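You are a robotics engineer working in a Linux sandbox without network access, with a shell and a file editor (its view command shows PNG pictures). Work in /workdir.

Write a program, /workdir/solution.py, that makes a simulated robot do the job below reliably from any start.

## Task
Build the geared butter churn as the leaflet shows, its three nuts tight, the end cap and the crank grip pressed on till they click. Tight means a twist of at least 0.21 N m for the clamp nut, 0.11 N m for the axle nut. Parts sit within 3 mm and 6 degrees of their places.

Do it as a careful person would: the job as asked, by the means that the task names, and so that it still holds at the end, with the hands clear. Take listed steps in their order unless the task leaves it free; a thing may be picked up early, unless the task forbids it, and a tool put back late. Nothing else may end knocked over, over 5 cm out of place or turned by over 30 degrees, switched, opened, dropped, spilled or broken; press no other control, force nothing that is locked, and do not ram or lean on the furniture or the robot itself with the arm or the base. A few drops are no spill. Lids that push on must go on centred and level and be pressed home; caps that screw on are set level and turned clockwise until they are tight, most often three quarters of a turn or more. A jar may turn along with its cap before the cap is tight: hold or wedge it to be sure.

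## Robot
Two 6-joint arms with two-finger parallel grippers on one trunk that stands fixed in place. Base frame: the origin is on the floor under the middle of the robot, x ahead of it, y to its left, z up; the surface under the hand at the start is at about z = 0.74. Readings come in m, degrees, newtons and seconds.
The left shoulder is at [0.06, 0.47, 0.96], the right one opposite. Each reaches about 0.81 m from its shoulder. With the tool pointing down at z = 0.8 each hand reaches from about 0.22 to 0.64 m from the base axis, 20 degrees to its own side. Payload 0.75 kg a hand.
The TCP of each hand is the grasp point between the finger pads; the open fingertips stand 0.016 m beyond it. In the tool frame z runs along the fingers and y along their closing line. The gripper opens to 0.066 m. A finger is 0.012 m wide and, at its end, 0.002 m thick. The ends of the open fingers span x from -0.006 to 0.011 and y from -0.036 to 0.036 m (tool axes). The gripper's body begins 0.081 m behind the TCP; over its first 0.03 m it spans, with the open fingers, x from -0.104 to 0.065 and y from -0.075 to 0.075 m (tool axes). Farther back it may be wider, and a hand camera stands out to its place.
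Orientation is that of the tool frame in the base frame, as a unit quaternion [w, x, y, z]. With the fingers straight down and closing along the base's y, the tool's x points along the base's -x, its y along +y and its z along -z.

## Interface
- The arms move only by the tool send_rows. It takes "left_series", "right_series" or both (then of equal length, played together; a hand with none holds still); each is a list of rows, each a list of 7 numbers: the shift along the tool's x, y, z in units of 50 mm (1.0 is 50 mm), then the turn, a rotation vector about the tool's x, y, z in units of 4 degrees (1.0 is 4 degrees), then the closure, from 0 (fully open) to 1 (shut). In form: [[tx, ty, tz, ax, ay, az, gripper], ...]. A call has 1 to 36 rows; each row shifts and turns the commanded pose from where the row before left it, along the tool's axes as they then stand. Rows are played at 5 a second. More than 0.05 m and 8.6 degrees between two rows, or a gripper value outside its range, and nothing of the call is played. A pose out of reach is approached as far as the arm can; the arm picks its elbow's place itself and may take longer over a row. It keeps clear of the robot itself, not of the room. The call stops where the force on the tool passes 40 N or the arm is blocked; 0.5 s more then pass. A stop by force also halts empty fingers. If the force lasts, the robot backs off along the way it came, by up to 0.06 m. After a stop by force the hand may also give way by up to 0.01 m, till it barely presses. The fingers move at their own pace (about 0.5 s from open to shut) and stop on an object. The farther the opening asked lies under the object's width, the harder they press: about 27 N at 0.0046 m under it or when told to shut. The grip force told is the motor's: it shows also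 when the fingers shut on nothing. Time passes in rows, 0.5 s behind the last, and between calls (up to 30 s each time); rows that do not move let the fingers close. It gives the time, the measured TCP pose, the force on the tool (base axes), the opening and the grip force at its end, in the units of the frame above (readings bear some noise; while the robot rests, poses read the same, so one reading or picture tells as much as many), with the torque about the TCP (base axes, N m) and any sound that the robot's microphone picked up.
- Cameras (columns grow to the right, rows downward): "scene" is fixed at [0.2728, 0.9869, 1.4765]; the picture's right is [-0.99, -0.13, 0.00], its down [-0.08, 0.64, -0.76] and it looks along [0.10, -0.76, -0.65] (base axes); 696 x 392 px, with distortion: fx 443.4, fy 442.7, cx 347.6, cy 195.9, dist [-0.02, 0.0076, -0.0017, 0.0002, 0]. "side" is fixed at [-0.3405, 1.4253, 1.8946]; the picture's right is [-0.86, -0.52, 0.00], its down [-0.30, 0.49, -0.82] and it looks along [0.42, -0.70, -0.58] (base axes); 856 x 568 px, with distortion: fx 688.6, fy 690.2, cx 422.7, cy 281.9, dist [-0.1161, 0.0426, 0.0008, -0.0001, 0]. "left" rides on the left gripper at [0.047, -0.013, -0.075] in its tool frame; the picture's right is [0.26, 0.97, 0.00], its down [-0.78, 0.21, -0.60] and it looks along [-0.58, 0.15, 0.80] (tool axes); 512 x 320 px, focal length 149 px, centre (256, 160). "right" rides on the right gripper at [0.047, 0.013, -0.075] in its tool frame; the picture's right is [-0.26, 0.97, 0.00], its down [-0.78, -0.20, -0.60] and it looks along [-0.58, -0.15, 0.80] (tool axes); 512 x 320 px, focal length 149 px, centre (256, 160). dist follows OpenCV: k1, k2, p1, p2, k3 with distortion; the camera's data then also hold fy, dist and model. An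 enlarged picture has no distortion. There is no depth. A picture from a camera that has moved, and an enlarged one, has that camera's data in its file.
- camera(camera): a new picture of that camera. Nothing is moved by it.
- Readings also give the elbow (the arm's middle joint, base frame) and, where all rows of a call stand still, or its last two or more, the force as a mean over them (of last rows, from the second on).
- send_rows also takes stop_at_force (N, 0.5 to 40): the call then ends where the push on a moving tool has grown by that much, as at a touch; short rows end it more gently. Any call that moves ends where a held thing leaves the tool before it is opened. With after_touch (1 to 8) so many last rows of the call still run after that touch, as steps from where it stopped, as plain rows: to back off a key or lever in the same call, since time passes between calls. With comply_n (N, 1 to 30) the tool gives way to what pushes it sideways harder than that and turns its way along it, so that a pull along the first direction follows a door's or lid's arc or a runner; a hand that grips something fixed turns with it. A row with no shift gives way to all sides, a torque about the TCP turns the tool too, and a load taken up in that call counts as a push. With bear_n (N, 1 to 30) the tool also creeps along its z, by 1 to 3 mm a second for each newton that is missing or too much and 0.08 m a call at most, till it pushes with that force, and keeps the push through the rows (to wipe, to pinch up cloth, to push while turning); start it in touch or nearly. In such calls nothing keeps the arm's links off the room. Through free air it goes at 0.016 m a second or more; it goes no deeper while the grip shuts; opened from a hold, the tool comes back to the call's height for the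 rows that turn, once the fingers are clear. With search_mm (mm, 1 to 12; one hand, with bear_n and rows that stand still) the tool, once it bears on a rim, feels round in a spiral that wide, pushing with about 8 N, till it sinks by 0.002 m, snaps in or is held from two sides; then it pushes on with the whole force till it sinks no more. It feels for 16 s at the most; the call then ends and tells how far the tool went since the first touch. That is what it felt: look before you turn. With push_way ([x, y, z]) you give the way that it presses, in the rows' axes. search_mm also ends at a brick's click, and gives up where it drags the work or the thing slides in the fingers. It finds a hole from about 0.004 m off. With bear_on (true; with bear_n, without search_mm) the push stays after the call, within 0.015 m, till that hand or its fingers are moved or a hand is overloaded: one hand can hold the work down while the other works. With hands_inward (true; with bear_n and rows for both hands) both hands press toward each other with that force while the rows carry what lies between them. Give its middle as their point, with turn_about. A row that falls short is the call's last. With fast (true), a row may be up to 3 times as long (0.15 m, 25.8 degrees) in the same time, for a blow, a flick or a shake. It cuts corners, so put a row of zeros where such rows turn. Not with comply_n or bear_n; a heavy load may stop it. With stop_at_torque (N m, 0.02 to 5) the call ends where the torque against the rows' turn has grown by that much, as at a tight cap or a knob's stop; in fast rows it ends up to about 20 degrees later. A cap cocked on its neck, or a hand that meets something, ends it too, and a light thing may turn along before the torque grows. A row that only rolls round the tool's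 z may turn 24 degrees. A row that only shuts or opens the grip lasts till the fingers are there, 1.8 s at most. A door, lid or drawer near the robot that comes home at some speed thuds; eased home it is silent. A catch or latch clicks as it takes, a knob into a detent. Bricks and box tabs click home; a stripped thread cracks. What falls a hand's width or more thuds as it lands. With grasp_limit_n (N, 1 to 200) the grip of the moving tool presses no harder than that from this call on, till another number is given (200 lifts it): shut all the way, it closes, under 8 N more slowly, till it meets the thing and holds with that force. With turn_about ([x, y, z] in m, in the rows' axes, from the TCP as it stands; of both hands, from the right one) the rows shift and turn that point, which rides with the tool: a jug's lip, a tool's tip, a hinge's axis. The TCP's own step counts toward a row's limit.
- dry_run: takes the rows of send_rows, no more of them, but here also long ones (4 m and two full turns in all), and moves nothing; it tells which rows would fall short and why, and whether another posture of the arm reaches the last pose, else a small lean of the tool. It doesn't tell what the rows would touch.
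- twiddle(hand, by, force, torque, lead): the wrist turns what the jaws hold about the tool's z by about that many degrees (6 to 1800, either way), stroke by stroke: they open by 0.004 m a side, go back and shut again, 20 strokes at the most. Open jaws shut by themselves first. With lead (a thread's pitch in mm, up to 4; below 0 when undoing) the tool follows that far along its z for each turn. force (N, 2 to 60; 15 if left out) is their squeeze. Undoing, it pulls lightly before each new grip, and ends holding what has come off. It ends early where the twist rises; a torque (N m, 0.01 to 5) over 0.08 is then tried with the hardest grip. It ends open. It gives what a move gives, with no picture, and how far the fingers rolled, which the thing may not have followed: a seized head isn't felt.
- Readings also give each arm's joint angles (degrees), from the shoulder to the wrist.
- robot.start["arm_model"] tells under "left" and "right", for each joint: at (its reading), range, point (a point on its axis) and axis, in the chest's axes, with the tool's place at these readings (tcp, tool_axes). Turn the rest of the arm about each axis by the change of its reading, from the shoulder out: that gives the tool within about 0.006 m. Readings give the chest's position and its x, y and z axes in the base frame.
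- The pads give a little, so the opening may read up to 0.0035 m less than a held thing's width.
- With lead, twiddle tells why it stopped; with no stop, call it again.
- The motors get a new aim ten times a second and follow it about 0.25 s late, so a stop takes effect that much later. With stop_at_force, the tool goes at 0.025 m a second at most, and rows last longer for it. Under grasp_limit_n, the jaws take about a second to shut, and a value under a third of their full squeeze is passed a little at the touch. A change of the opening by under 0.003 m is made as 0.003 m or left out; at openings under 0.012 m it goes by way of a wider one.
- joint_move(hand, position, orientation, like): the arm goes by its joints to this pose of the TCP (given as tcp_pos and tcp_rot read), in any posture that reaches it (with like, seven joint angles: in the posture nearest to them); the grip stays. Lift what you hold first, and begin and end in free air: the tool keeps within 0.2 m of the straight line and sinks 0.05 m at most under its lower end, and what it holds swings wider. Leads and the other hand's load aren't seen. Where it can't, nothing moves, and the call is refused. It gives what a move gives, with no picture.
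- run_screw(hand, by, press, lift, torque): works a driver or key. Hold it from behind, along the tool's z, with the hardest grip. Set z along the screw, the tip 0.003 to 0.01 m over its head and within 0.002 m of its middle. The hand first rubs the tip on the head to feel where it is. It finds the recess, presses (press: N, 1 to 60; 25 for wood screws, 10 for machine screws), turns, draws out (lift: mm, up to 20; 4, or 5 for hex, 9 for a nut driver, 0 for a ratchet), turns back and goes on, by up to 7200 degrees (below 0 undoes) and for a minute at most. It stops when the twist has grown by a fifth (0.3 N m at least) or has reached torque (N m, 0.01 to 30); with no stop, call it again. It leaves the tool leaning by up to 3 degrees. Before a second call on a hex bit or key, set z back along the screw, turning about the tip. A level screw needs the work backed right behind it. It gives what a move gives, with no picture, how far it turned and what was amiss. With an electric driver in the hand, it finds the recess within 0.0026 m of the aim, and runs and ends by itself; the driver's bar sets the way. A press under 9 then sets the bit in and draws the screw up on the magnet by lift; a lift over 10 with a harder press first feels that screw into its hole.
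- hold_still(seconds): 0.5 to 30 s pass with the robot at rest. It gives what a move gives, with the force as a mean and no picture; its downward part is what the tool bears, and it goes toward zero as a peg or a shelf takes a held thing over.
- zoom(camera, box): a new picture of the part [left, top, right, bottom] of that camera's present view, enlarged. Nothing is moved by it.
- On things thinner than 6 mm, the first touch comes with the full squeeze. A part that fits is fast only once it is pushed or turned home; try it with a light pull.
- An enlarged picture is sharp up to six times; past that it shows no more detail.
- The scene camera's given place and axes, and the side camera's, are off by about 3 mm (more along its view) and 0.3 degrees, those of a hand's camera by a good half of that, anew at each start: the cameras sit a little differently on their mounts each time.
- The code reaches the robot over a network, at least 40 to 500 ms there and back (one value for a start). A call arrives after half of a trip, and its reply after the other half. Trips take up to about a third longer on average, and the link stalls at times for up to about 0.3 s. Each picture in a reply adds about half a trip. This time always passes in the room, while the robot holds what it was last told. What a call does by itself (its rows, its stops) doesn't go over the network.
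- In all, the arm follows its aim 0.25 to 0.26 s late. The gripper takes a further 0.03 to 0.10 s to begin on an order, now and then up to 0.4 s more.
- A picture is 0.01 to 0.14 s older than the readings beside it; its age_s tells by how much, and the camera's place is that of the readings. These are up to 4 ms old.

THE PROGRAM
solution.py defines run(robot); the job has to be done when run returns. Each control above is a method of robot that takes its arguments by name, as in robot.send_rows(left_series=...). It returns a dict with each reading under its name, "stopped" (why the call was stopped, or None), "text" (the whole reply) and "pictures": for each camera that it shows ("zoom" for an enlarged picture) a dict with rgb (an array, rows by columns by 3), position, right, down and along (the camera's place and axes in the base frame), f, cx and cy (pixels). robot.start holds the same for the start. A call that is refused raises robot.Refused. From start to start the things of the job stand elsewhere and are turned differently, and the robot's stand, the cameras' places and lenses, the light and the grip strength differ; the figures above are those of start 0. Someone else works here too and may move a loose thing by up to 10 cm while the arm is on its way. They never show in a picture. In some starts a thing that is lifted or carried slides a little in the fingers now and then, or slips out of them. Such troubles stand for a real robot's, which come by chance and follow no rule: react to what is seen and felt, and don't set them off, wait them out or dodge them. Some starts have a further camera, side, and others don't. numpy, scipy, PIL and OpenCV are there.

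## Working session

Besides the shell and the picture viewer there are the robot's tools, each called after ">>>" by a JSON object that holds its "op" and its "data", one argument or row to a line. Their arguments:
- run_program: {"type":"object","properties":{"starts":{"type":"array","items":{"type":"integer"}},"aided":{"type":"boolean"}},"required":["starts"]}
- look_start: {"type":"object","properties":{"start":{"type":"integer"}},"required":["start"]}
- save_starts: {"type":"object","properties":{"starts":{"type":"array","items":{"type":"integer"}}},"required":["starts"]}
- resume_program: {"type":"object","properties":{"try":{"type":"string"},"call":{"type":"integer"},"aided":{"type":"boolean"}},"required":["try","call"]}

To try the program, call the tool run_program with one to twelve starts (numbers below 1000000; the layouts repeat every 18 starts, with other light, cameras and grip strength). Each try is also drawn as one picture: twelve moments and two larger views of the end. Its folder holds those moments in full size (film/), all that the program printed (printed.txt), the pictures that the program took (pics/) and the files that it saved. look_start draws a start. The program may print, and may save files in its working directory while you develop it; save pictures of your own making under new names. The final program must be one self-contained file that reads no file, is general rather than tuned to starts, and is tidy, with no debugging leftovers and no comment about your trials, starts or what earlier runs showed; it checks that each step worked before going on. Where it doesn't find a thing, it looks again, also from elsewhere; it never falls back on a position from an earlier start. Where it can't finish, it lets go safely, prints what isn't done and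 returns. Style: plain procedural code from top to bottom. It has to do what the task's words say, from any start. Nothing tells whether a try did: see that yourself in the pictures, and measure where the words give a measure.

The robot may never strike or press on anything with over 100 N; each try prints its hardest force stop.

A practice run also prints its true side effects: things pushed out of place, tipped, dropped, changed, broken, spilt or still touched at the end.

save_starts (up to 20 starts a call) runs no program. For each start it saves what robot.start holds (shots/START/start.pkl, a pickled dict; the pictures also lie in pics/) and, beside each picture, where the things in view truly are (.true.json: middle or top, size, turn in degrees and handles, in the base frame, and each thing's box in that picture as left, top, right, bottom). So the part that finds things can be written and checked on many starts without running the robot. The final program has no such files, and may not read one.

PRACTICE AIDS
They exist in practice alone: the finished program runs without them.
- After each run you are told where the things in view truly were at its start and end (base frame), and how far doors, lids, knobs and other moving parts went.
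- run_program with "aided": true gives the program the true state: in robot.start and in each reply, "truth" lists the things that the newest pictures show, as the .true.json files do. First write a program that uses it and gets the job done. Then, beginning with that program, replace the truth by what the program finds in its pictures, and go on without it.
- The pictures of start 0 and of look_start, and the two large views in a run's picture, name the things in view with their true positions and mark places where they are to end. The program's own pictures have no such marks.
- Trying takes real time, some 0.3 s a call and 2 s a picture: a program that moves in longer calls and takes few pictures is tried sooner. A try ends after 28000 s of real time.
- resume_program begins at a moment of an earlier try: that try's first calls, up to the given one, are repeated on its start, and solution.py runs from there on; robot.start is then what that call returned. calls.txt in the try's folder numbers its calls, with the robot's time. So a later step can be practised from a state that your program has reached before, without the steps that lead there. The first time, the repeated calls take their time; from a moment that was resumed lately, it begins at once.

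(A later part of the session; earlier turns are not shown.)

>>> {"op": "run_program", "data": {
  "starts": [94,95,96,97,98,99,100,101,102,103,104,105],
  "aided": false
}}

```text
start 94: the program ran to its end; ended at 1608 s after 1193 calls; force stops 0; side effects: none; picture: runs/046_start94/film.png
truly, at the start (base frame, m): churn stand middle [0.489, -0.007, 0.814], turned -89.0 degrees; churn jar middle [0.596, 0.215, 0.795], turned 52.0 degrees; churn paddle middle [0.519, 0.369, 0.816], turned -179.0 degrees; seal ring middle [0.395, 0.268, 0.746], turned -77.0 degrees; gear plate middle [0.513, -0.197, 0.771], turned -2.0 degrees; shaft bush middle [0.371, 0.117, 0.748], turned 65.0 degrees; small gear middle [0.374, -0.018, 0.749], turned -36.0 degrees; large gear middle [0.462, -0.358, 0.754], turned -86.0 degrees; clamp nut middle [0.65, 0.096, 0.748], turned 35.0 degrees; clamp nut middle [0.358, 0.057, 0.748], turned -46.0 degrees; axle nut middle [0.358, -0.277, 0.748], turned -23.0 degrees; end cap middle [0.36, 0.158, 0.747], turned 78.0 degrees; crank grip middle [0.37, -0.147, 0.751], turned -160.0 degrees
truly, at the end (base frame, m): churn stand middle [0.452, 0.217, 0.814], turned -79.0 degrees; churn jar middle [0.452, 0.216, 0.809], turned 8.0 degrees; churn paddle middle [0.452, 0.216, 0.836], turned 160.0 degrees; seal ring middle [0.452, 0.216, 0.862], turned -73.0 degrees; gear plate middle [0.445, 0.215, 0.892], turned 101.0 degrees; shaft bush middle [0.452, 0.217, 0.876], turned 108.0 degrees; small gear middle [0.452, 0.216, 0.893], turned -19.0 degrees; large gear middle [0.402, 0.206, 0.898], turned 56.0 degrees; clamp nut middle [0.438, 0.287, 0.882], turned 108.0 degrees; clamp nut middle [0.466, 0.146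, 0.882], turned -60.0 degrees; axle nut middle [0.402, 0.207, 0.921], turned 32.0 degrees; end cap middle [0.452, 0.216, 0.911], turned 97.0 degrees; crank grip middle [0.38, 0.221, 0.916], turned -69.0 degrees

start 95: the program ran to its end; ended at 1458 s after 1208 calls; force stops 0; side effects: none; picture: runs/046_start95/film.png
truly, at the start (base frame, m): churn stand middle [0.51, 0.033, 0.814], turned -83.0 degrees; churn jar middle [0.65, 0.228, 0.795], turned 67.0 degrees; churn paddle middle [0.508, 0.372, 0.816], turned 176.0 degrees; seal ring middle [0.314, 0.131, 0.746], turned -170.0 degrees; gear plate middle [0.532, -0.248, 0.771], turned -76.0 degrees; shaft bush middle [0.338, 0.358, 0.748], turned 34.0 degrees; small gear middle [0.37, -0.228, 0.749], turned 71.0 degrees; large gear middle [0.293, -0.162, 0.754], turned 90.0 degrees; clamp nut middle [0.365, -0.011, 0.748], turned -69.0 degrees; clamp nut middle [0.336, 0.284, 0.748], turned 94.0 degrees; axle nut middle [0.372, -0.128, 0.748], turned 114.0 degrees; end cap middle [0.266, 0.034, 0.747], turned 133.0 degrees; crank grip middle [0.482, -0.121, 0.751], turned 7.0 degrees
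truly, at the end (base frame, m): churn stand middle [0.499, 0.277, 0.814], turned -89.0 degrees; churn jar middle [0.499, 0.276, 0.809], turned 82.0 degrees; churn paddle middle [0.499, 0.276, 0.836], turned 162.0 degrees; seal ring middle [0.499, 0.276, 0.862], turned 164.0 degrees; gear plate middle [0.492, 0.277, 0.892], turned 91.0 degrees; shaft bush middle [0.499, 0.276, 0.876], turned -12.0 degrees; small gear middle [0.5, 0.276, 0.893], turned 160.0 degrees; large gear middle [0.448, 0.276, 0.898], turned 107.0 degrees; clamp nut middle [0.501, 0.205, 0.882], turned -77.0 degrees; clamp nut middle [0.498, 0.349, 0.882], turned -40.0 degrees; axle nut middle [0.448, 0.276, 0.921], turned 172.0 degrees; end cap middle [0.499, 0.276, 0.911], turned -153.0 degrees; crank grip middle [0.422, 0.268, 0.916], turned 24.0 degrees

start 96: the program ran to its end; ended at 1443 s after 1282 calls; force stops 0; side effects: none; picture: runs/046_start96/film.png
truly, at the start (base frame, m): churn stand middle [0.5, -0.015, 0.814], turned -87.0 degrees; churn jar middle [0.598, 0.223, 0.795], turned 6.0 degrees; churn paddle middle [0.437, 0.455, 0.816], turned 62.0 degrees; seal ring middle [0.446, 0.316, 0.746], turned 97.0 degrees; gear plate middle [0.518, -0.242, 0.771], turned -55.0 degrees; shaft bush middle [0.634, 0.029, 0.748], turned 110.0 degrees; small gear middle [0.35, -0.085, 0.749], turned 107.0 degrees; large gear middle [0.35, -0.227, 0.754], turned -73.0 degrees; clamp nut middle [0.633, -0.066, 0.748], turned 114.0 degrees; clamp nut middle [0.286, -0.04, 0.748], turned 13.0 degrees; axle nut middle [0.277, -0.32, 0.748], turned -78.0 degrees; end cap middle [0.322, 0.038, 0.747], turned 65.0 degrees; crank grip middle [0.345, -0.402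, 0.751], turned -168.0 degrees
truly, at the end (base frame, m): churn stand middle [0.436, 0.215, 0.814], turned -72.0 degrees; churn jar middle [0.435, 0.216, 0.809], turned -48.0 degrees; churn paddle middle [0.435, 0.215, 0.836], turned 25.0 degrees; seal ring middle [0.435, 0.215, 0.862], turned 109.0 degrees; gear plate middle [0.429, 0.213, 0.892], turned 108.0 degrees; shaft bush middle [0.436, 0.215, 0.876], turned -144.0 degrees; small gear middle [0.436, 0.215, 0.893], turned 115.0 degrees; large gear middle [0.387, 0.2, 0.898], turned 73.0 degrees; clamp nut middle [0.414, 0.284, 0.882], turned 50.0 degrees; clamp nut middle [0.458, 0.147, 0.882], turned 29.0 degrees; axle nut middle [0.387, 0.2, 0.921], turned -22.0 degrees; end cap middle [0.435, 0.215, 0.911], turned 88.0 degrees; crank grip middle [0.361, 0.208, 0.916], turned -33.0 degrees
Setback: the bush isn't where it was

start 97: the program ran to its end; ended at 1808 s after 1303 calls; force stops 0; side effects: none; picture: runs/046_start97/film.png
truly, at the start (base frame, m): churn stand middle [0.543, 0.051, 0.814], turned 68.0 degrees; churn jar middle [0.727, 0.158, 0.795], turned 155.0 degrees; churn paddle middle [0.335, 0.523, 0.816], turned 112.0 degrees; seal ring middle [0.494, 0.269, 0.746], turned -161.0 degrees; gear plate middle [0.528, -0.174, 0.771], turned 73.0 degrees; shaft bush middle [0.332, 0.26, 0.748], turned -179.0 degrees; small gear middle [0.417, 0.041, 0.749], turned 170.0 degrees; large gear middle [0.324, 0.004, 0.754], turned 179.0 degrees; clamp nut middle [0.392, 0.4, 0.748], turned -117.0 degrees; clamp nut middle [0.371, 0.132, 0.748], turned -67.0 degrees; axle nut middle [0.357, -0.117, 0.748], turned -131.0 degrees; end cap middle [0.364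, 0.344, 0.747], turned 139.0 degrees; crank grip middle [0.472, -0.317, 0.751], turned -174.0 degrees
truly, at the end (base frame, m): churn stand middle [0.551, 0.27, 0.814], turned 88.0 degrees; churn jar middle [0.551, 0.27, 0.809], turned 24.0 degrees; churn paddle middle [0.552, 0.27, 0.836], turned 71.0 degrees; seal ring middle [0.552, 0.271, 0.862], turned 126.0 degrees; gear plate middle [0.545, 0.27, 0.892], turned 88.0 degrees; shaft bush middle [0.552, 0.27, 0.876], turned -164.0 degrees; small gear middle [0.552, 0.27, 0.893], turned 156.0 degrees; large gear middle [0.502, 0.272, 0.898], turned 118.0 degrees; clamp nut middle [0.554, 0.342, 0.882], turned -142.0 degrees; clamp nut middle [0.549, 0.198, 0.882], turned 98.0 degrees; axle nut middle [0.501, 0.272, 0.921], turned -70.0 degrees; end cap middle [0.552, 0.27, 0.911], turned 128.0 degrees; crank grip middle [0.478, 0.259, 0.916], turned -100.0 degrees
Setback: the gear plate doesn't sit as it should
Setback: the large gear lies otherwise than it seemed
Setback: the axle nut isn't where it was

start 98: the program ran to its end; ended at 1710 s after 1208 calls; force stops 0; side effects: none; picture: runs/046_start98/film.png
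truly, at the start (base frame, m): churn stand middle [0.43, 0.05, 0.814], turned -90.0 degrees; churn jar middle [0.596, 0.086, 0.795], turned 86.0 degrees; churn paddle middle [0.397, 0.39, 0.816], turned -7.0 degrees; seal ring middle [0.382, 0.256, 0.746], turned -65.0 degrees; gear plate middle [0.491, -0.242, 0.771], turned -85.0 degrees; shaft bush middle [0.221, 0.048, 0.748], turned -40.0 degrees; small gear middle [0.303, 0.075, 0.749], turned 32.0 degrees; large gear middle [0.289, -0.139, 0.754], turned -10.0 degrees; clamp nut middle [0.555, 0.197, 0.748], turned -23.0 degrees; clamp nut middle [0.523, -0.119, 0.748], turned -108.0 degrees; axle nut middle [0.362, -0.34, 0.748], turned -46.0 degrees; end cap middle [0.624, 0.328, 0.747], turned -70.0 degrees; crank grip middle [0.408, -0.111, 0.751], turned -41.0 degrees; leaflet middle [0.764, -0.223, 0.873], turned -70.0 degrees
truly, at the end (base frame, m): churn stand middle [0.442, 0.187, 0.814], turned -96.0 degrees; churn jar middle [0.443, 0.187, 0.809], turned 87.0 degrees; churn paddle middle [0.443, 0.187, 0.836], turned -37.0 degrees; seal ring middle [0.442, 0.188, 0.862], turned -65.0 degrees; gear plate middle [0.436, 0.188, 0.892], turned 84.0 degrees; shaft bush middle [0.443, 0.187, 0.876], turned 123.0 degrees; small gear middle [0.443, 0.187, 0.893], turned 54.0 degrees; large gear middle [0.392, 0.192, 0.898], turned 26.0 degrees; clamp nut middle [0.434, 0.116, 0.882], turned -168.0 degrees; clamp nut middle [0.449, 0.259, 0.882], turned -69.0 degrees; axle nut middle [0.392, 0.192, 0.921], turned 30.0 degrees; end cap middle [0.443, 0.187, 0.911], turned -87.0 degrees; crank grip middle [0.38, 0.216, 0.916], turned -78.0 degrees
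Setback: the large gear lies otherwise than it seemed

start 99: the program ran to its end; ended at 1697 s after 1295 calls; force stops 0; side effects: none; picture: runs/046_start99/film.png
truly, at the start (base frame, m): churn stand middle [0.576, 0.056, 0.814], turned -125.0 degrees; churn jar middle [0.677, 0.263, 0.795], turned -134.0 degrees; churn paddle middle [0.379, 0.48, 0.816], turned 94.0 degrees; seal ring middle [0.5, 0.35, 0.746], turned -116.0 degrees; gear plate middle [0.594, -0.186, 0.771], turned 81.0 degrees; shaft bush middle [0.355, 0.334, 0.748], turned -34.0 degrees; small gear middle [0.4, 0.139, 0.749], turned -93.0 degrees; large gear middle [0.336, -0.098, 0.754], turned -87.0 degrees; clamp nut middle [0.455, 0.21, 0.748], turned -86.0 degrees; clamp nut middle [0.478, -0.228, 0.748], turned -96.0 degrees; axle nut middle [0.418, -0.025, 0.748], turned -113.0 degrees; end cap middle [0.678, 0.43, 0.747], turned -105.0 degrees; crank grip middle [0.473, -0.092, 0.751], turned 30.0 degrees
truly, at the end (base frame, m): churn stand middle [0.541, 0.283, 0.814], turned -79.0 degrees; churn jar middle [0.541, 0.284, 0.809], turned -151.0 degrees; churn paddle middle [0.541, 0.284, 0.836], turned 82.0 degrees; seal ring middle [0.541, 0.284, 0.862], turned 167.0 degrees; gear plate middle [0.535, 0.282, 0.892], turned 101.0 degrees; shaft bush middle [0.541, 0.284, 0.876], turned -33.0 degrees; small gear middle [0.541, 0.284, 0.893], turned -94.0 degrees; large gear middle [0.492, 0.274, 0.898], turned 141.0 degrees; clamp nut middle [0.555, 0.212, 0.882], turned -79.0 degrees; clamp nut middle [0.527, 0.354, 0.882], turned -27.0 degrees; axle nut middle [0.492, 0.274, 0.921], turned -86.0 degrees; end cap middle [0.541, 0.284, 0.911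], turned -140.0 degrees; crank grip middle [0.475, 0.253, 0.916], turned 79.0 degrees
Setback: the small gear isn't where it was
Setback: the fingers don't get to the large gear

start 100: the program ran to its end; ended at 1663 s after 1184 calls; force stops 0; side effects: none; picture: runs/046_start100/film.png
truly, at the start (base frame, m): churn stand middle [0.475, -0.039, 0.814], turned -91.0 degrees; churn jar middle [0.658, 0.109, 0.795], turned 27.0 degrees; churn paddle middle [0.63, 0.286, 0.816], turned -15.0 degrees; seal ring middle [0.385, 0.177, 0.746], turned -59.0 degrees; gear plate middle [0.549, -0.295, 0.771], turned -11.0 degrees; shaft bush middle [0.35, 0.042, 0.748], turned -127.0 degrees; small gear middle [0.371, -0.079, 0.749], turned 71.0 degrees; large gear middle [0.392, -0.192, 0.754], turned -17.0 degrees; clamp nut middle [0.477, 0.305, 0.748], turned -136.0 degrees; clamp nut middle [0.297, -0.298, 0.748], turned -14.0 degrees; axle nut middle [0.299, -0.055, 0.748], turned 18.0 degrees; end cap middle [0.308, 0.409, 0.747], turned 39.0 degrees; crank grip middle [0.385, -0.341, 0.751], turned -174.0 degrees; leaflet middle [0.806, -0.288, 0.873], turned -97.0 degrees
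truly, at the end (base frame, m): churn stand middle [0.414, 0.174, 0.814], turned -75.0 degrees; churn jar middle [0.415, 0.174, 0.809], turned 38.0 degrees; churn paddle middle [0.414, 0.174, 0.836], turned -48.0 degrees; seal ring middle [0.414, 0.174, 0.862], turned -73.0 degrees; gear plate middle [0.407, 0.172, 0.892], turned 105.0 degrees; shaft bush middle [0.413, 0.174, 0.876], turned -43.0 degrees; small gear middle [0.414, 0.174, 0.893], turned 135.0 degrees; large gear middle [0.365, 0.16, 0.898], turned 47.0 degrees; clamp nut middle [0.433, 0.105, 0.882], turned 105.0 degrees; clamp nut middle [0.395, 0.244, 0.882], turned -68.0 degrees; axle nut middle [0.364, 0.16, 0.921], turned 54.0 degrees; end cap middle [0.414, 0.174, 0.911], turned 23.0 degrees; crank grip middle [0.345, 0.179, 0.916], turned -48.0 degrees
Setback: the gear plate lies otherwise than it seemed
Setback: the gear plate lies otherwise than it seemed
Setback: the clamp nut 1 isn't in the fingers
Setback: the crank grip lies otherwise than it seemed

start 101: the program ran to its end; ended at 1402 s after 1144 calls; force stops 0; side effects: none; picture: runs/046_start101/film.png
truly, at the start (base frame, m): churn stand middle [0.576, 0.087, 0.814], turned -96.0 degrees; churn jar middle [0.358, 0.401, 0.795], turned -71.0 degrees; churn paddle middle [0.622, 0.362, 0.816], turned -86.0 degrees; seal ring middle [0.325, 0.235, 0.746], turned -75.0 degrees; gear plate middle [0.531, -0.152, 0.771], turned -75.0 degrees; shaft bush middle [0.41, -0.072, 0.748], turned 26.0 degrees; small gear middle [0.456, 0.062, 0.749], turned 108.0 degrees; large gear middle [0.283, -0.045, 0.754], turned 168.0 degrees; clamp nut middle [0.267, 0.037, 0.748], turned 37.0 degrees; clamp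 nut middle [0.394, 0.038, 0.748], turned 116.0 degrees; axle nut middle [0.598, -0.354, 0.748], turned 156.0 degrees; end cap middle [0.334, 0.101, 0.747], turned -112.0 degrees; crank grip middle [0.363, -0.199, 0.751], turned -109.0 degrees
truly, at the end (base frame, m): churn stand middle [0.497, 0.291, 0.814], turned -64.0 degrees; churn jar middle [0.498, 0.29, 0.809], turned -70.0 degrees; churn paddle middle [0.498, 0.29, 0.836], turned -105.0 degrees; seal ring middle [0.498, 0.291, 0.862], turned 43.0 degrees; gear plate middle [0.492, 0.289, 0.892], turned 116.0 degrees; shaft bush middle [0.498, 0.291, 0.876], turned 102.0 degrees; small gear middle [0.498, 0.29, 0.893], turned 156.0 degrees; large gear middle [0.452, 0.27, 0.898], turned 130.0 degrees; clamp nut middle [0.466, 0.356, 0.882], turned 89.0 degrees; clamp nut middle [0.529, 0.226, 0.882], turned 32.0 degrees; axle nut middle [0.452, 0.269, 0.921], turned -118.0 degrees; end cap middle [0.498, 0.29, 0.911], turned -78.0 degrees; crank grip middle [0.432, 0.252, 0.916], turned 0.0 degrees
Setback: the bush isn't where it was

start 102: the program ran to its end; ended at 1601 s after 1252 calls; force stops 0; side effects: none; picture: runs/046_start102/film.png
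truly, at the start (base frame, m): churn stand middle [0.566, 0.186, 0.814], turned -2.0 degrees; churn jar middle [0.673, 0.355, 0.795], turned -4.0 degrees; churn paddle middle [0.453, 0.518, 0.816], turned 81.0 degrees; seal ring middle [0.353, 0.316, 0.746], turned 68.0 degrees; gear plate middle [0.536, -0.142, 0.771], turned -171.0 degrees; shaft bush middle [0.51, 0.371, 0.748], turned -41.0 degrees; small gear middle [0.395, 0.052, 0.749], turned 36.0 degrees; large gear middle [0.332, -0.067, 0.754], turned -3.0 degrees; clamp nut middle [0.485, -0.018, 0.748], turned -86.0 degrees; clamp nut middle [0.27, -0.179, 0.748], turned 36.0 degrees; axle nut middle [0.457, 0.05, 0.748], turned 8.0 degrees; end cap middle [0.375, 0.103, 0.747], turned -61.0 degrees; crank grip middle [0.476, -0.265, 0.751], turned 47.0 degrees
truly, at the end (base frame, m): churn stand middle [0.412, 0.168, 0.814], turned 6.0 degrees; churn jar middle [0.412, 0.168, 0.809], turned -62.0 degrees; churn paddle middle [0.412, 0.168, 0.836], turned 26.0 degrees; seal ring middle [0.411, 0.168, 0.862], turned 116.0 degrees; gear plate middle [0.411, 0.174, 0.892], turned 6.0 degrees; shaft bush middle [0.412, 0.167, 0.876], turned -75.0 degrees; small gear middle [0.412, 0.168, 0.893], turned 27.0 degrees; large gear middle [0.406, 0.217, 0.898], turned 3.0 degrees; clamp nut middle [0.483, 0.175, 0.882], turned -65.0 degrees; clamp nut middle [0.34, 0.16, 0.882], turned -56.0 degrees; axle nut middle [0.406, 0.217, 0.921], turned 24.0 degrees; end cap middle [0.412, 0.168, 0.911], turned -56.0 degrees; crank grip middle [0.405, 0.244, 0.916], turned -60.0 degrees
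Setback: the clamp nut 1 isn't where it was

start 103: the program ran to its end; ended at 1456 s after 1183 calls; force stops 0; side effects: none; picture: runs/046_start103/film.png
truly, at the start (base frame, m): churn stand middle [0.456, 0.007, 0.814], turned -83.0 degrees; churn jar middle [0.555, 0.184, 0.795], turned -17.0 degrees; churn paddle middle [0.433, 0.309, 0.816], turned -169.0 degrees; seal ring middle [0.296, 0.412, 0.746], turned -87.0 degrees; gear plate middle [0.465, -0.209, 0.771], turned 37.0 degrees; shaft bush middle [0.255, -0.075, 0.748], turned -31.0 degrees; small gear middle [0.33, 0.134, 0.749], turned -21.0 degrees; large gear middle [0.268, -0.383, 0.754], turned -145.0 degrees; clamp nut middle [0.233, -0.22, 0.748], turned 88.0 degrees; clamp nut middle [0.319, 0.03, 0.748], turned -46.0 degrees; axle nut middle [0.415, -0.361, 0.748], turned 168.0 degrees; end cap middle [0.559, 0.305, 0.747], turned 5.0 degrees; crank grip middle [0.478, -0.477, 0.751], turned 108.0 degrees
truly, at the end (base frame, m): churn stand middle [0.378, 0.137, 0.814], turned -54.0 degrees; churn jar middle [0.378, 0.137, 0.809], turned -8.0 degrees; churn paddle middle [0.378, 0.137, 0.836], turned 164.0 degrees; seal ring middle [0.377, 0.137, 0.862], turned -118.0 degrees; gear plate middle [0.372, 0.133, 0.892], turned 126.0 degrees; shaft bush middle [0.377, 0.137, 0.876], turned 0.0 degrees; small gear middle [0.378, 0.137, 0.893], turned -16.0 degrees; large gear middle [0.337, 0.107, 0.898], turned 167.0 degrees; clamp nut middle [0.421, 0.08, 0.882], turned -68.0 degrees; clamp nut middle [0.335, 0.195, 0.882], turned -165.0 degrees; axle nut middle [0.337, 0.107, 0.921], turned 163.0 degrees; end cap middle [0.378, 0.137, 0.911], turned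 -30.0 degrees; crank grip middle [0.331, 0.081, 0.916], turned -59.0 degrees
Setback: the clamp nut 2 isn't where it was
Setback: the large gear lies otherwise than it seemed

start 104: the program ran to its end; ended at 1708 s after 1335 calls; force stops 0; side effects: none; picture: runs/046_start104/film.png
truly, at the start (base frame, m): churn stand middle [0.595, 0.05, 0.814], turned 76.0 degrees; churn jar middle [0.572, 0.491, 0.795], turned 177.0 degrees; churn paddle middle [0.404, 0.558, 0.816], turned 47.0 degrees; seal ring middle [0.423, 0.342, 0.746], turned -130.0 degrees; gear plate middle [0.577, -0.157, 0.771], turned -92.0 degrees; shaft bush middle [0.66, 0.376, 0.748], turned -129.0 degrees; small gear middle [0.385, 0.112, 0.749], turned -106.0 degrees; large gear middle [0.449, -0.357, 0.754], turned 87.0 degrees; clamp nut middle [0.43, -0.007, 0.748], turned -25.0 degrees; clamp nut middle [0.417, -0.082, 0.748], turned 136.0 degrees; axle nut middle [0.443, -0.152, 0.748], turned 87.0 degrees; end cap middle [0.355, 0.198, 0.747], turned -125.0 degrees; crank grip middle [0.353, -0.182, 0.751], turned -174.0 degrees
truly, at the end (base frame, m): churn stand middle [0.55, 0.386, 0.814], turned 98.0 degrees; churn jar middle [0.551, 0.386, 0.809], turned 154.0 degrees; churn paddle middle [0.551, 0.386, 0.836], turned 34.0 degrees; seal ring middle [0.551, 0.386, 0.862], turned 146.0 degrees; gear plate middle [0.544, 0.385, 0.892], turned 98.0 degrees; shaft bush middle [0.551, 0.386, 0.876], turned 26.0 degrees; small gear middle [0.551, 0.386, 0.893], turned -57.0 degrees; large gear middle [0.5, 0.379, 0.898], turned 120.0 degrees; clamp nut middle [0.56, 0.315, 0.882], turned -109.0 degrees; clamp nut middle [0.54, 0.457, 0.882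], turned 126.0 degrees; axle nut middle [0.501, 0.378, 0.921], turned 158.0 degrees; end cap middle [0.551, 0.386, 0.911], turned -90.0 degrees; crank grip middle [0.477, 0.365, 0.916], turned -55.0 degrees
Setback: stopped in row 18 (left hand): the held thing left the tool; the commanded pose is now the measured one
Setback: stopped in row 4 (left hand): the held thing left the tool; the commanded pose is now the measured one
Setback: the large gear lies otherwise than it seemed

start 105: the program ran to its end; ended at 1843 s after 1318 calls; force stops 0; side effects: none; picture: runs/046_start105/film.png
truly, at the start (base frame, m): churn stand middle [0.466, 0.015, 0.814], turned 92.0 degrees; churn jar middle [0.492, 0.197, 0.795], turned 121.0 degrees; churn paddle middle [0.534, 0.403, 0.816], turned -178.0 degrees; seal ring middle [0.382, 0.356, 0.746], turned -62.0 degrees; gear plate middle [0.542, -0.185, 0.771], turned 0.0 degrees; shaft bush middle [0.34, 0.246, 0.748], turned 158.0 degrees; small gear middle [0.618, 0.114, 0.749], turned -29.0 degrees; large gear middle [0.374, -0.239, 0.754], turned 19.0 degrees; clamp nut middle [0.302, 0.042, 0.748], turned -169.0 degrees; clamp nut middle [0.435, -0.334, 0.748], turned -30.0 degrees; axle nut middle [0.362, -0.391, 0.748], turned 18.0 degrees; end cap middle [0.669, 0.126, 0.747], turned 105.0 degrees; crank grip middle [0.27, -0.045, 0.751], turned -156.0 degrees
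truly, at the end (base frame, m): churn stand middle [0.488, 0.225, 0.814], turned 82.0 degrees; churn jar middle [0.489, 0.224, 0.809], turned 106.0 degrees; churn paddle middle [0.489, 0.224, 0.836], turned 143.0 degrees; seal ring middle [0.489, 0.224, 0.862], turned -38.0 degrees; gear plate middle [0.482, 0.225, 0.892], turned 82.0 degrees; shaft bush middle [0.489, 0.224, 0.876], turned 163.0 degrees; small gear middle [0.489, 0.224, 0.893], turned -37.0 degrees; large gear middle [0.439, 0.231, 0.898], turned 36.0 degrees; clamp nut middle [0.479, 0.153, 0.882], turned 75.0 degrees; clamp nut middle [0.498, 0.296, 0.882], turned 7.0 degrees; axle nut middle [0.439, 0.231, 0.921], turned 87.0 degrees; end cap middle [0.489, 0.224, 0.911], turned -74.0 degrees; crank grip middle [0.423, 0.253, 0.916], turned -64.0 degrees
Setback: stopped in row 6 (left hand): the held thing left the tool; the commanded pose is now the measured one
```

```bash
cd /workdir; cmp solution.py bak/final_ctx9c.py && echo same; wc -l solution.py; python3 -m py_compile solution.py && echo ok; ls runs | tail -14; ls runs/046_start104; grep -nE "open\(|pickle|truth|np\.load|imread|imwrite" solution.py
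```

```text
same
2237 solution.py
ok
045_start92
045_start93
046_start100
046_start101
046_start102
046_start103
046_start104
046_start105
046_start94
046_start95
046_start96
046_start97
046_start98
046_start99
calls.txt
film
film.png
pics
printed.txt
solution.py
```

View /workdir/runs/046_start104/film.png

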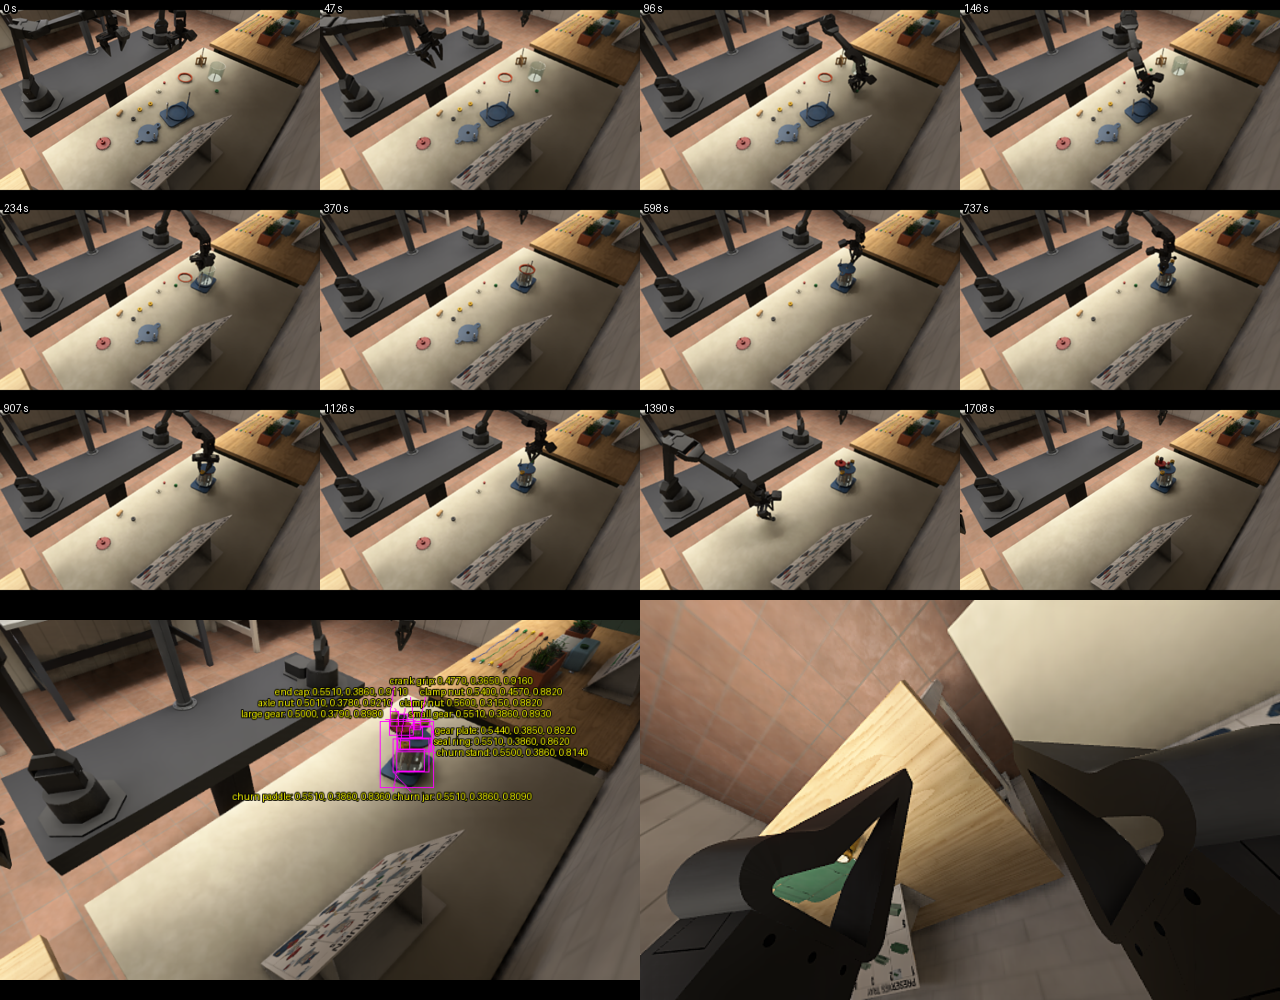

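```bash
cd /workdir; for s in 94 95 96 97 98 99 100 101 102 103 104 105; do echo "== $s"; cat runs/046_start$s/printed.txt | cut -c1-220; done; head -c 1500 runs/046_start104/calls.txt; echo; cat dev/nut.py
```

```text
== 94
== 95
== 96
Setback: the bush isn't where it was
== 97
Setback: the gear plate doesn't sit as it should
Setback: the large gear lies otherwise than it seemed
Setback: the axle nut isn't where it was
== 98
Setback: the large gear lies otherwise than it seemed
== 99
Setback: the small gear isn't where it was
Setback: the fingers don't get to the large gear
== 100
Setback: the gear plate lies otherwise than it seemed
Setback: the gear plate lies otherwise than it seemed
Setback: the clamp nut 1 isn't in the fingers
Setback: the crank grip lies otherwise than it seemed
== 101
Setback: the bush isn't where it was
== 102
Setback: the clamp nut 1 isn't where it was
== 103
Setback: the clamp nut 2 isn't where it was
Setback: the large gear lies otherwise than it seemed
== 104
Setback: stopped in row 18 (left hand): the held thing left the tool; the commanded pose is now the measured one
Setback: stopped in row 4 (left hand): the held thing left the tool; the commanded pose is now the measured one
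Setback: the large gear lies otherwise than it seemed
== 105
Setback: stopped in row 6 (left hand): the held thing left the tool; the commanded pose is now the measured one
1 0.1 s camera
2 0.8 s zoom
3 1.9 s zoom
4 5.2 s zoom
5 5.6 s zoom
6 6.3 s zoom
7 7.0 s zoom
8 9.2 s zoom
9 9.6 s zoom
10 10.0 s zoom
11 10.4 s zoom
12 12.2 s zoom
13 12.7 s zoom
14 14.5 s zoom
15 21.7 s send_rows
16 24.2 s send_rows
17 25.5 s send_rows
18 25.6 s camera
19 25.9 s zoom
20 27.6 s send_rows
21 27.8 s camera
22 28.0 s zoom
23 29.3 s send_rows
24 29.4 s zoom
25 29.8 s zoom
26 30.2 s zoom
27 30.5 s zoom
28 30.9 s zoom
29 31.1 s zoom
30 31.4 s zoom
31 31.8 s zoom
32 32.1 s camera
33 35.9 s send_rows
34 40.8 s send_rows
35 42.0 s send_rows
36 42.2 s camera
37 42.4 s zoom
38 44.4 s send_rows
39 44.5 s camera
40 44.8 s zoom
41 46.0 s send_rows
42 46.2 s zoom
43 46.6 s zoom
44 46.9 s zoom
45 47.2 s zoom
46 47.6 s zoom
47 47.9 s zoom
48 48.2 s zoom
49 48.5 s zoom
50 48.8 s camera
51 56.0 s send_rows
52 57.3 s send_rows
53 61.0 s send_rows
54 61.1 s zoom
55 63.0 s send_rows
56 63.2 s zoom
57 64.7 s send_rows
58 66.0 s send_rows
59 67.0 s send_rows
60 68.1 s send_rows
61 69.4 s send_rows
62 70.9 s send_rows
63 71.0 s zoom
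64 73.7 s send_rows
65 73.9 s zoom
66 75.5 s send_rows
67 76.6 s send_rows
68 77.7 s send_rows
69 78.8 s send_rows
70 80.3 s send_rows
71 82.2 s send_rows
72 82.4 s zoom
73 84.4 s send_rows
74 88.8 s send_rows
75 88.9 s zoom
76 90.8 s send_rows
77 90.9 s zoom
78 92.5 s send_rows
79 93.8 s send_rows
80 94.9 s send_rows
81 95.9 s send_rows
82 97.0 s send_rows
83 98.1 s send_rows
84 99.2 s send_rows
85 100.5 s send_rows
86 102.0 s send_rows
87 102.3 s zoom
8
# nut.py RUN step : believed height / true z of the nut being turned, twists
import re,sys
t=open('/workdir/runs/%s/v.txt'%sys.argv[1]).read(); k=int(sys.argv[2])
t=t[t.index('STEP %d '%k):]; t=t[:t.index('STEP %d '%(k+1))] if 'STEP %d '%(k+1) in t else t; out=''
for l in t.splitlines():
    m=re.search(r' nut \[\s*(\S+)\s+(\S+)\s+(\S+?)\s*\] F',l)
    if m and l.split('] ')[1].startswith('nut'): out+=' | h'+m[3]
    elif 'truth clamp' in l:
        m=re.search(r', (0\.\d+)\] yaw',l)
        if float(m[1])>0.8: out+=' z'+m[1][3:]
    elif 'twist' in l and 'twist 3.0' not in l and len(sys.argv)>3: out+=' '+l.split()[-1][1:]
    elif 'run down' in l: out+=' => '+l.split('nut ')[1]
print(sys.argv[1],out[:int(sys.argv[4]) if len(sys.argv)>4 else 900])
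```

```bash
cd /workdir; ls src; grep -n "^def " solution.py | sed -n 1,200p
```

```text
a_geo.py
b_shapes.py
c_fit.py
d_belief.py
e_move.py
f_look.py
g_find.py
h_plan.py
i_handle.py
j_mount.py
k_main.py
19:def frame(R=np.eye(3), p=(0, 0, 0)):
26:def shift(x=0.0, y=0.0, z=0.0):
30:def turn(vector):
34:def turn_of(R):
38:def about_z(degrees):
42:def about_y(degrees):
46:def about_x(degrees):
50:def inverse(T):
54:def carry(T, points):
58:def unit(v):
63:def norm(v):
67:def heading(v):
71:def wrap(degrees, period=360.0):
75:def angle_between(a, b):
79:def swing(a, b):
84:def nudge(T, step):
89:def gap(A, B):
94:def standing(x, y, z, yaw=0.0):
100:def loft(rings, colour, crease=25.0, strength=1.0):
117:def circle(radius, sides=48, centre=(0, 0), start=0.0):
122:def level(outline, z):
126:def lathe(profile, colour, centre=(0, 0), sides=48, start=0.0, **options):
130:def slab(outline, low, high, colour, **options):
135:def joined(*shapes):
139:def placed(shape, T):
145:def arc(radius, first, last, pieces, centre=(0, 0)):
150:def teeth(count, flank, phase=0.0):
157:def hole(radius, low, high, colour, centre=(0, 0), sides=20):
161:def knob(radius, collar, collar_top, bore, colour):
167:def stand_shape():
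175:def jar_shape():
181:def paddle_shape():
193:def plate_shape():
203:def small_gear_shape():
209:def large_gear_shape():
215:def leaflet_shape():
220:def fingers_shape(opening):
262:def project(pic, points):
274:def in_view(pic, points, margin=2.0):
281:def as_picture(raw):
288:def slopes(pic, blur):
299:def sample(image, uv):
307:def hidden(eye, points, tris):
332:def outline(shape, pose, pic, cover=NOTHING, count=500):
373:def on_picture(marks, pose):
383:def likeness(marks, spots, normal, blur):
395:def rates(marks, pose, normal):
404:def nearest_edges(marks, pose, reach):
418:def refine(shape, pose, pics, spread, expected, cover=NOTHING, reaches=(4, 3, 2, 1.5, 1.5)):
444:def seek(shape, pose, pic, spread, cover, count):
475:def fit(shape, pose, pics, spread, cover=NOTHING, count=3):
481:def spread_of(move, tilt, spin=None, rise=None, R=np.eye(3)):
499:def chain(q):
511:def angles(T):
522:def allowed(q):
539:def kind(part):
543:def put(name, parent, pose, spread):
551:def forget(name):
556:def loosen(name, spread):
560:def world(name):
564:def lineage(name):
568:def set_joints(hand, q):
580:def joints_for(hand, T):
585:def sway(name, point):
601:def sway_between(name, other):
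606:def doubt_between(name, other):
611:def learn(name, camera, found, floor):
641:def cloud_of(shape, spacing=5 * MM):
655:def known_things(without=(), even=()):
661:def obstacles(without=()):
666:def clearance(hand, q, opening, cloud, load=None):
711:def read_pose(reply, hand):
716:def take_readings(reply):
724:def take_over(hand):
729:def row_between(A, B, closure):
734:def rows_needed(a, b, stride=0.04):
739:def play(robot, hand, goals, free=True, **options):
765:def move(robot, hand, goals):
771:def set_opening(robot, hand, opening, **options):
779:def within_reach(hand, T):
789:def line(hand, A, B, stride=0.02):
795:def raised(T, height):
799:def rise(robot, hand, height):
805:def held_by(hand):
809:def route(hand, goal):
826:def travel(robot, hand, goal):
830:def glide(hand, goal, point=(0, 0, 0), stride=0.012):
842:def settle(robot, hand, goal, tolerance=0.6 * MM, point=(0, 0, 0)):
851:def park(robot, hand):
857:def make_way(robot, hand):
861:def roll(robot, hand, degrees, pace=23.5, **options):
879:def eye_of(camera):
883:def snapshot(robot, camera, box=None):
891:def close_up(robot, camera, points, margin):
902:def cover_for(name, camera, without=()):
910:def examine(name, pics, extra=0.0):
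918:def convincing(name, found):
922:def observe(name, pics, jump=None):
936:def picture_of(robot, camera, name, jump=None):
941:def look(robot, camera, name, jump=None):
945:def calibrate_camera(robot, hand):
956:def begin(start):
1002:def ramp(values, low, high):
1006:def blotted(pic, tris):
1015:def from_above(pic, image, height=0.0):
1021:def tones_of(pic):
1032:def coloured(tones, colour):
1047:def ring_mean(image, inner, outer):
1054:def hints(pic, tones, free, name):
1070:def on_table(part, pose):
1078:def postures(part, point):
1092:def pin_scores(pic):
1110:def bore_scores(pic):
1121:def tell_apart(gear, pic, least=0.0):
1135:def identify(robot, camera, part, point, rigour):
1168:def find_leaflet(pic, tones):
1190:def missing():
1194:def scan(robot, camera, rigour):
1213:def visit(robot, hand, x, y):
1230:def search(robot, least=0):
1246:def survey(robot):
1274:def open_for(part):
1278:def tool_on(point, yaw, tilt, forward=2.5):
1285:def lean_cost(tilt):
1289:def upright_holds(name):
1305:def upright(part):
1309:def holds_on(part):
1321:def strain(q):
1327:def tightness(hand, tool, opening, cloud):
1333:def cheapest(options, further, limit=np.inf):
1345:def ways_to_take(part):
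1352:def best_way(part, ways, cloud):
1356:def stretch(hand, points):
1382:def seat_of(part, yaw):
1386:def later_trouble(part, pose):
1397:def plan_mount(part, most_tilt=90):
1428:def off_the_table():
1434:def room_map(outlines):
1443:def ground_of(part, pose):
1450:def rests_for(part, hold):
1469:def next_trouble(part, place, cloud):
1483:def plan_move(part, reserved=(), ignored=()):
1526:def plan_clearing(part, reserved, cost):
1538:def rods_of(pose):
1542:def trailed(pose, rod, way, distance):
1550:def in_the_way(track, rod):
1564:def loose_near(pose):
1568:def hindrance(part, ways, cloud):
1573:def hemmed_in(stand):
1578:def plan_drag():
1622:def hand_over(name, parent, spread):
1632:def expect(robot, hand, part, jump, complaint):
1639:def gripping(hand, part):
1643:def see_held(robot, hand, part):
1650:def expect_held(robot, hand, part):
1655:def lift(robot, hand, height):
1659:def take(robot, hand, part, hold):
1684:def tool_for(part, pose):
1688:def release(robot, hand, height=0.03):
1693:def set_down(robot, hand, part, place):
1712:def relocate(robot, part, reserved=()):
1729:def drag(robot, rod, way, track, tool):
1763:def bring_stand(robot):
1795:def fetch(robot, part):
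1808:def over_seat(part, seat, height):
1813:def off_seat(part):
1818:def height_over(part):
1822:def seat_under(part):
1826:def see_crank(robot):
1832:def find_crank(robot):
1841:def look_over(robot, part):
1850:def meshing(yaw):
1856:def bear(robot, poses, point, force):
1863:def relax(robot, hand):
1867:def wriggle(robot, part, seat, force):
1875:def lower(robot, part, seat, top):
1886:def insert(robot, part, yaw):
1912:def leave_on_seat(part):
1916:def let_go(robot, part):
1924:def hover_over(robot, part, side=0):
1932:def inspect(robot, part):
1937:def inspect_churn(robot, part):
1950:def on_seat(part):
1957:def confirm(part):
1962:def mount(robot, part):
1974:def clicked(part, since):
1980:def press_with_fingertips(robot, part):
2004:def press_on(robot, part):
2037:def open_around(robot, part):
2041:def on_nut(part, yaw):
2046:def grip_nut(robot, part, start, squeeze):
2068:def twist_reading(robot, degrees):
2076:def idle_twist(robot):
2082:def run_down(robot, part, height, idle):
2099:def ease_off(robot, part):
2107:def start_nut(robot, part):
2115:def tighten(robot, part):
2140:def tighten_clamp_nuts(robot):
2173:def draw_back(robot, hand):
2183:def put_down(robot, hand):
```

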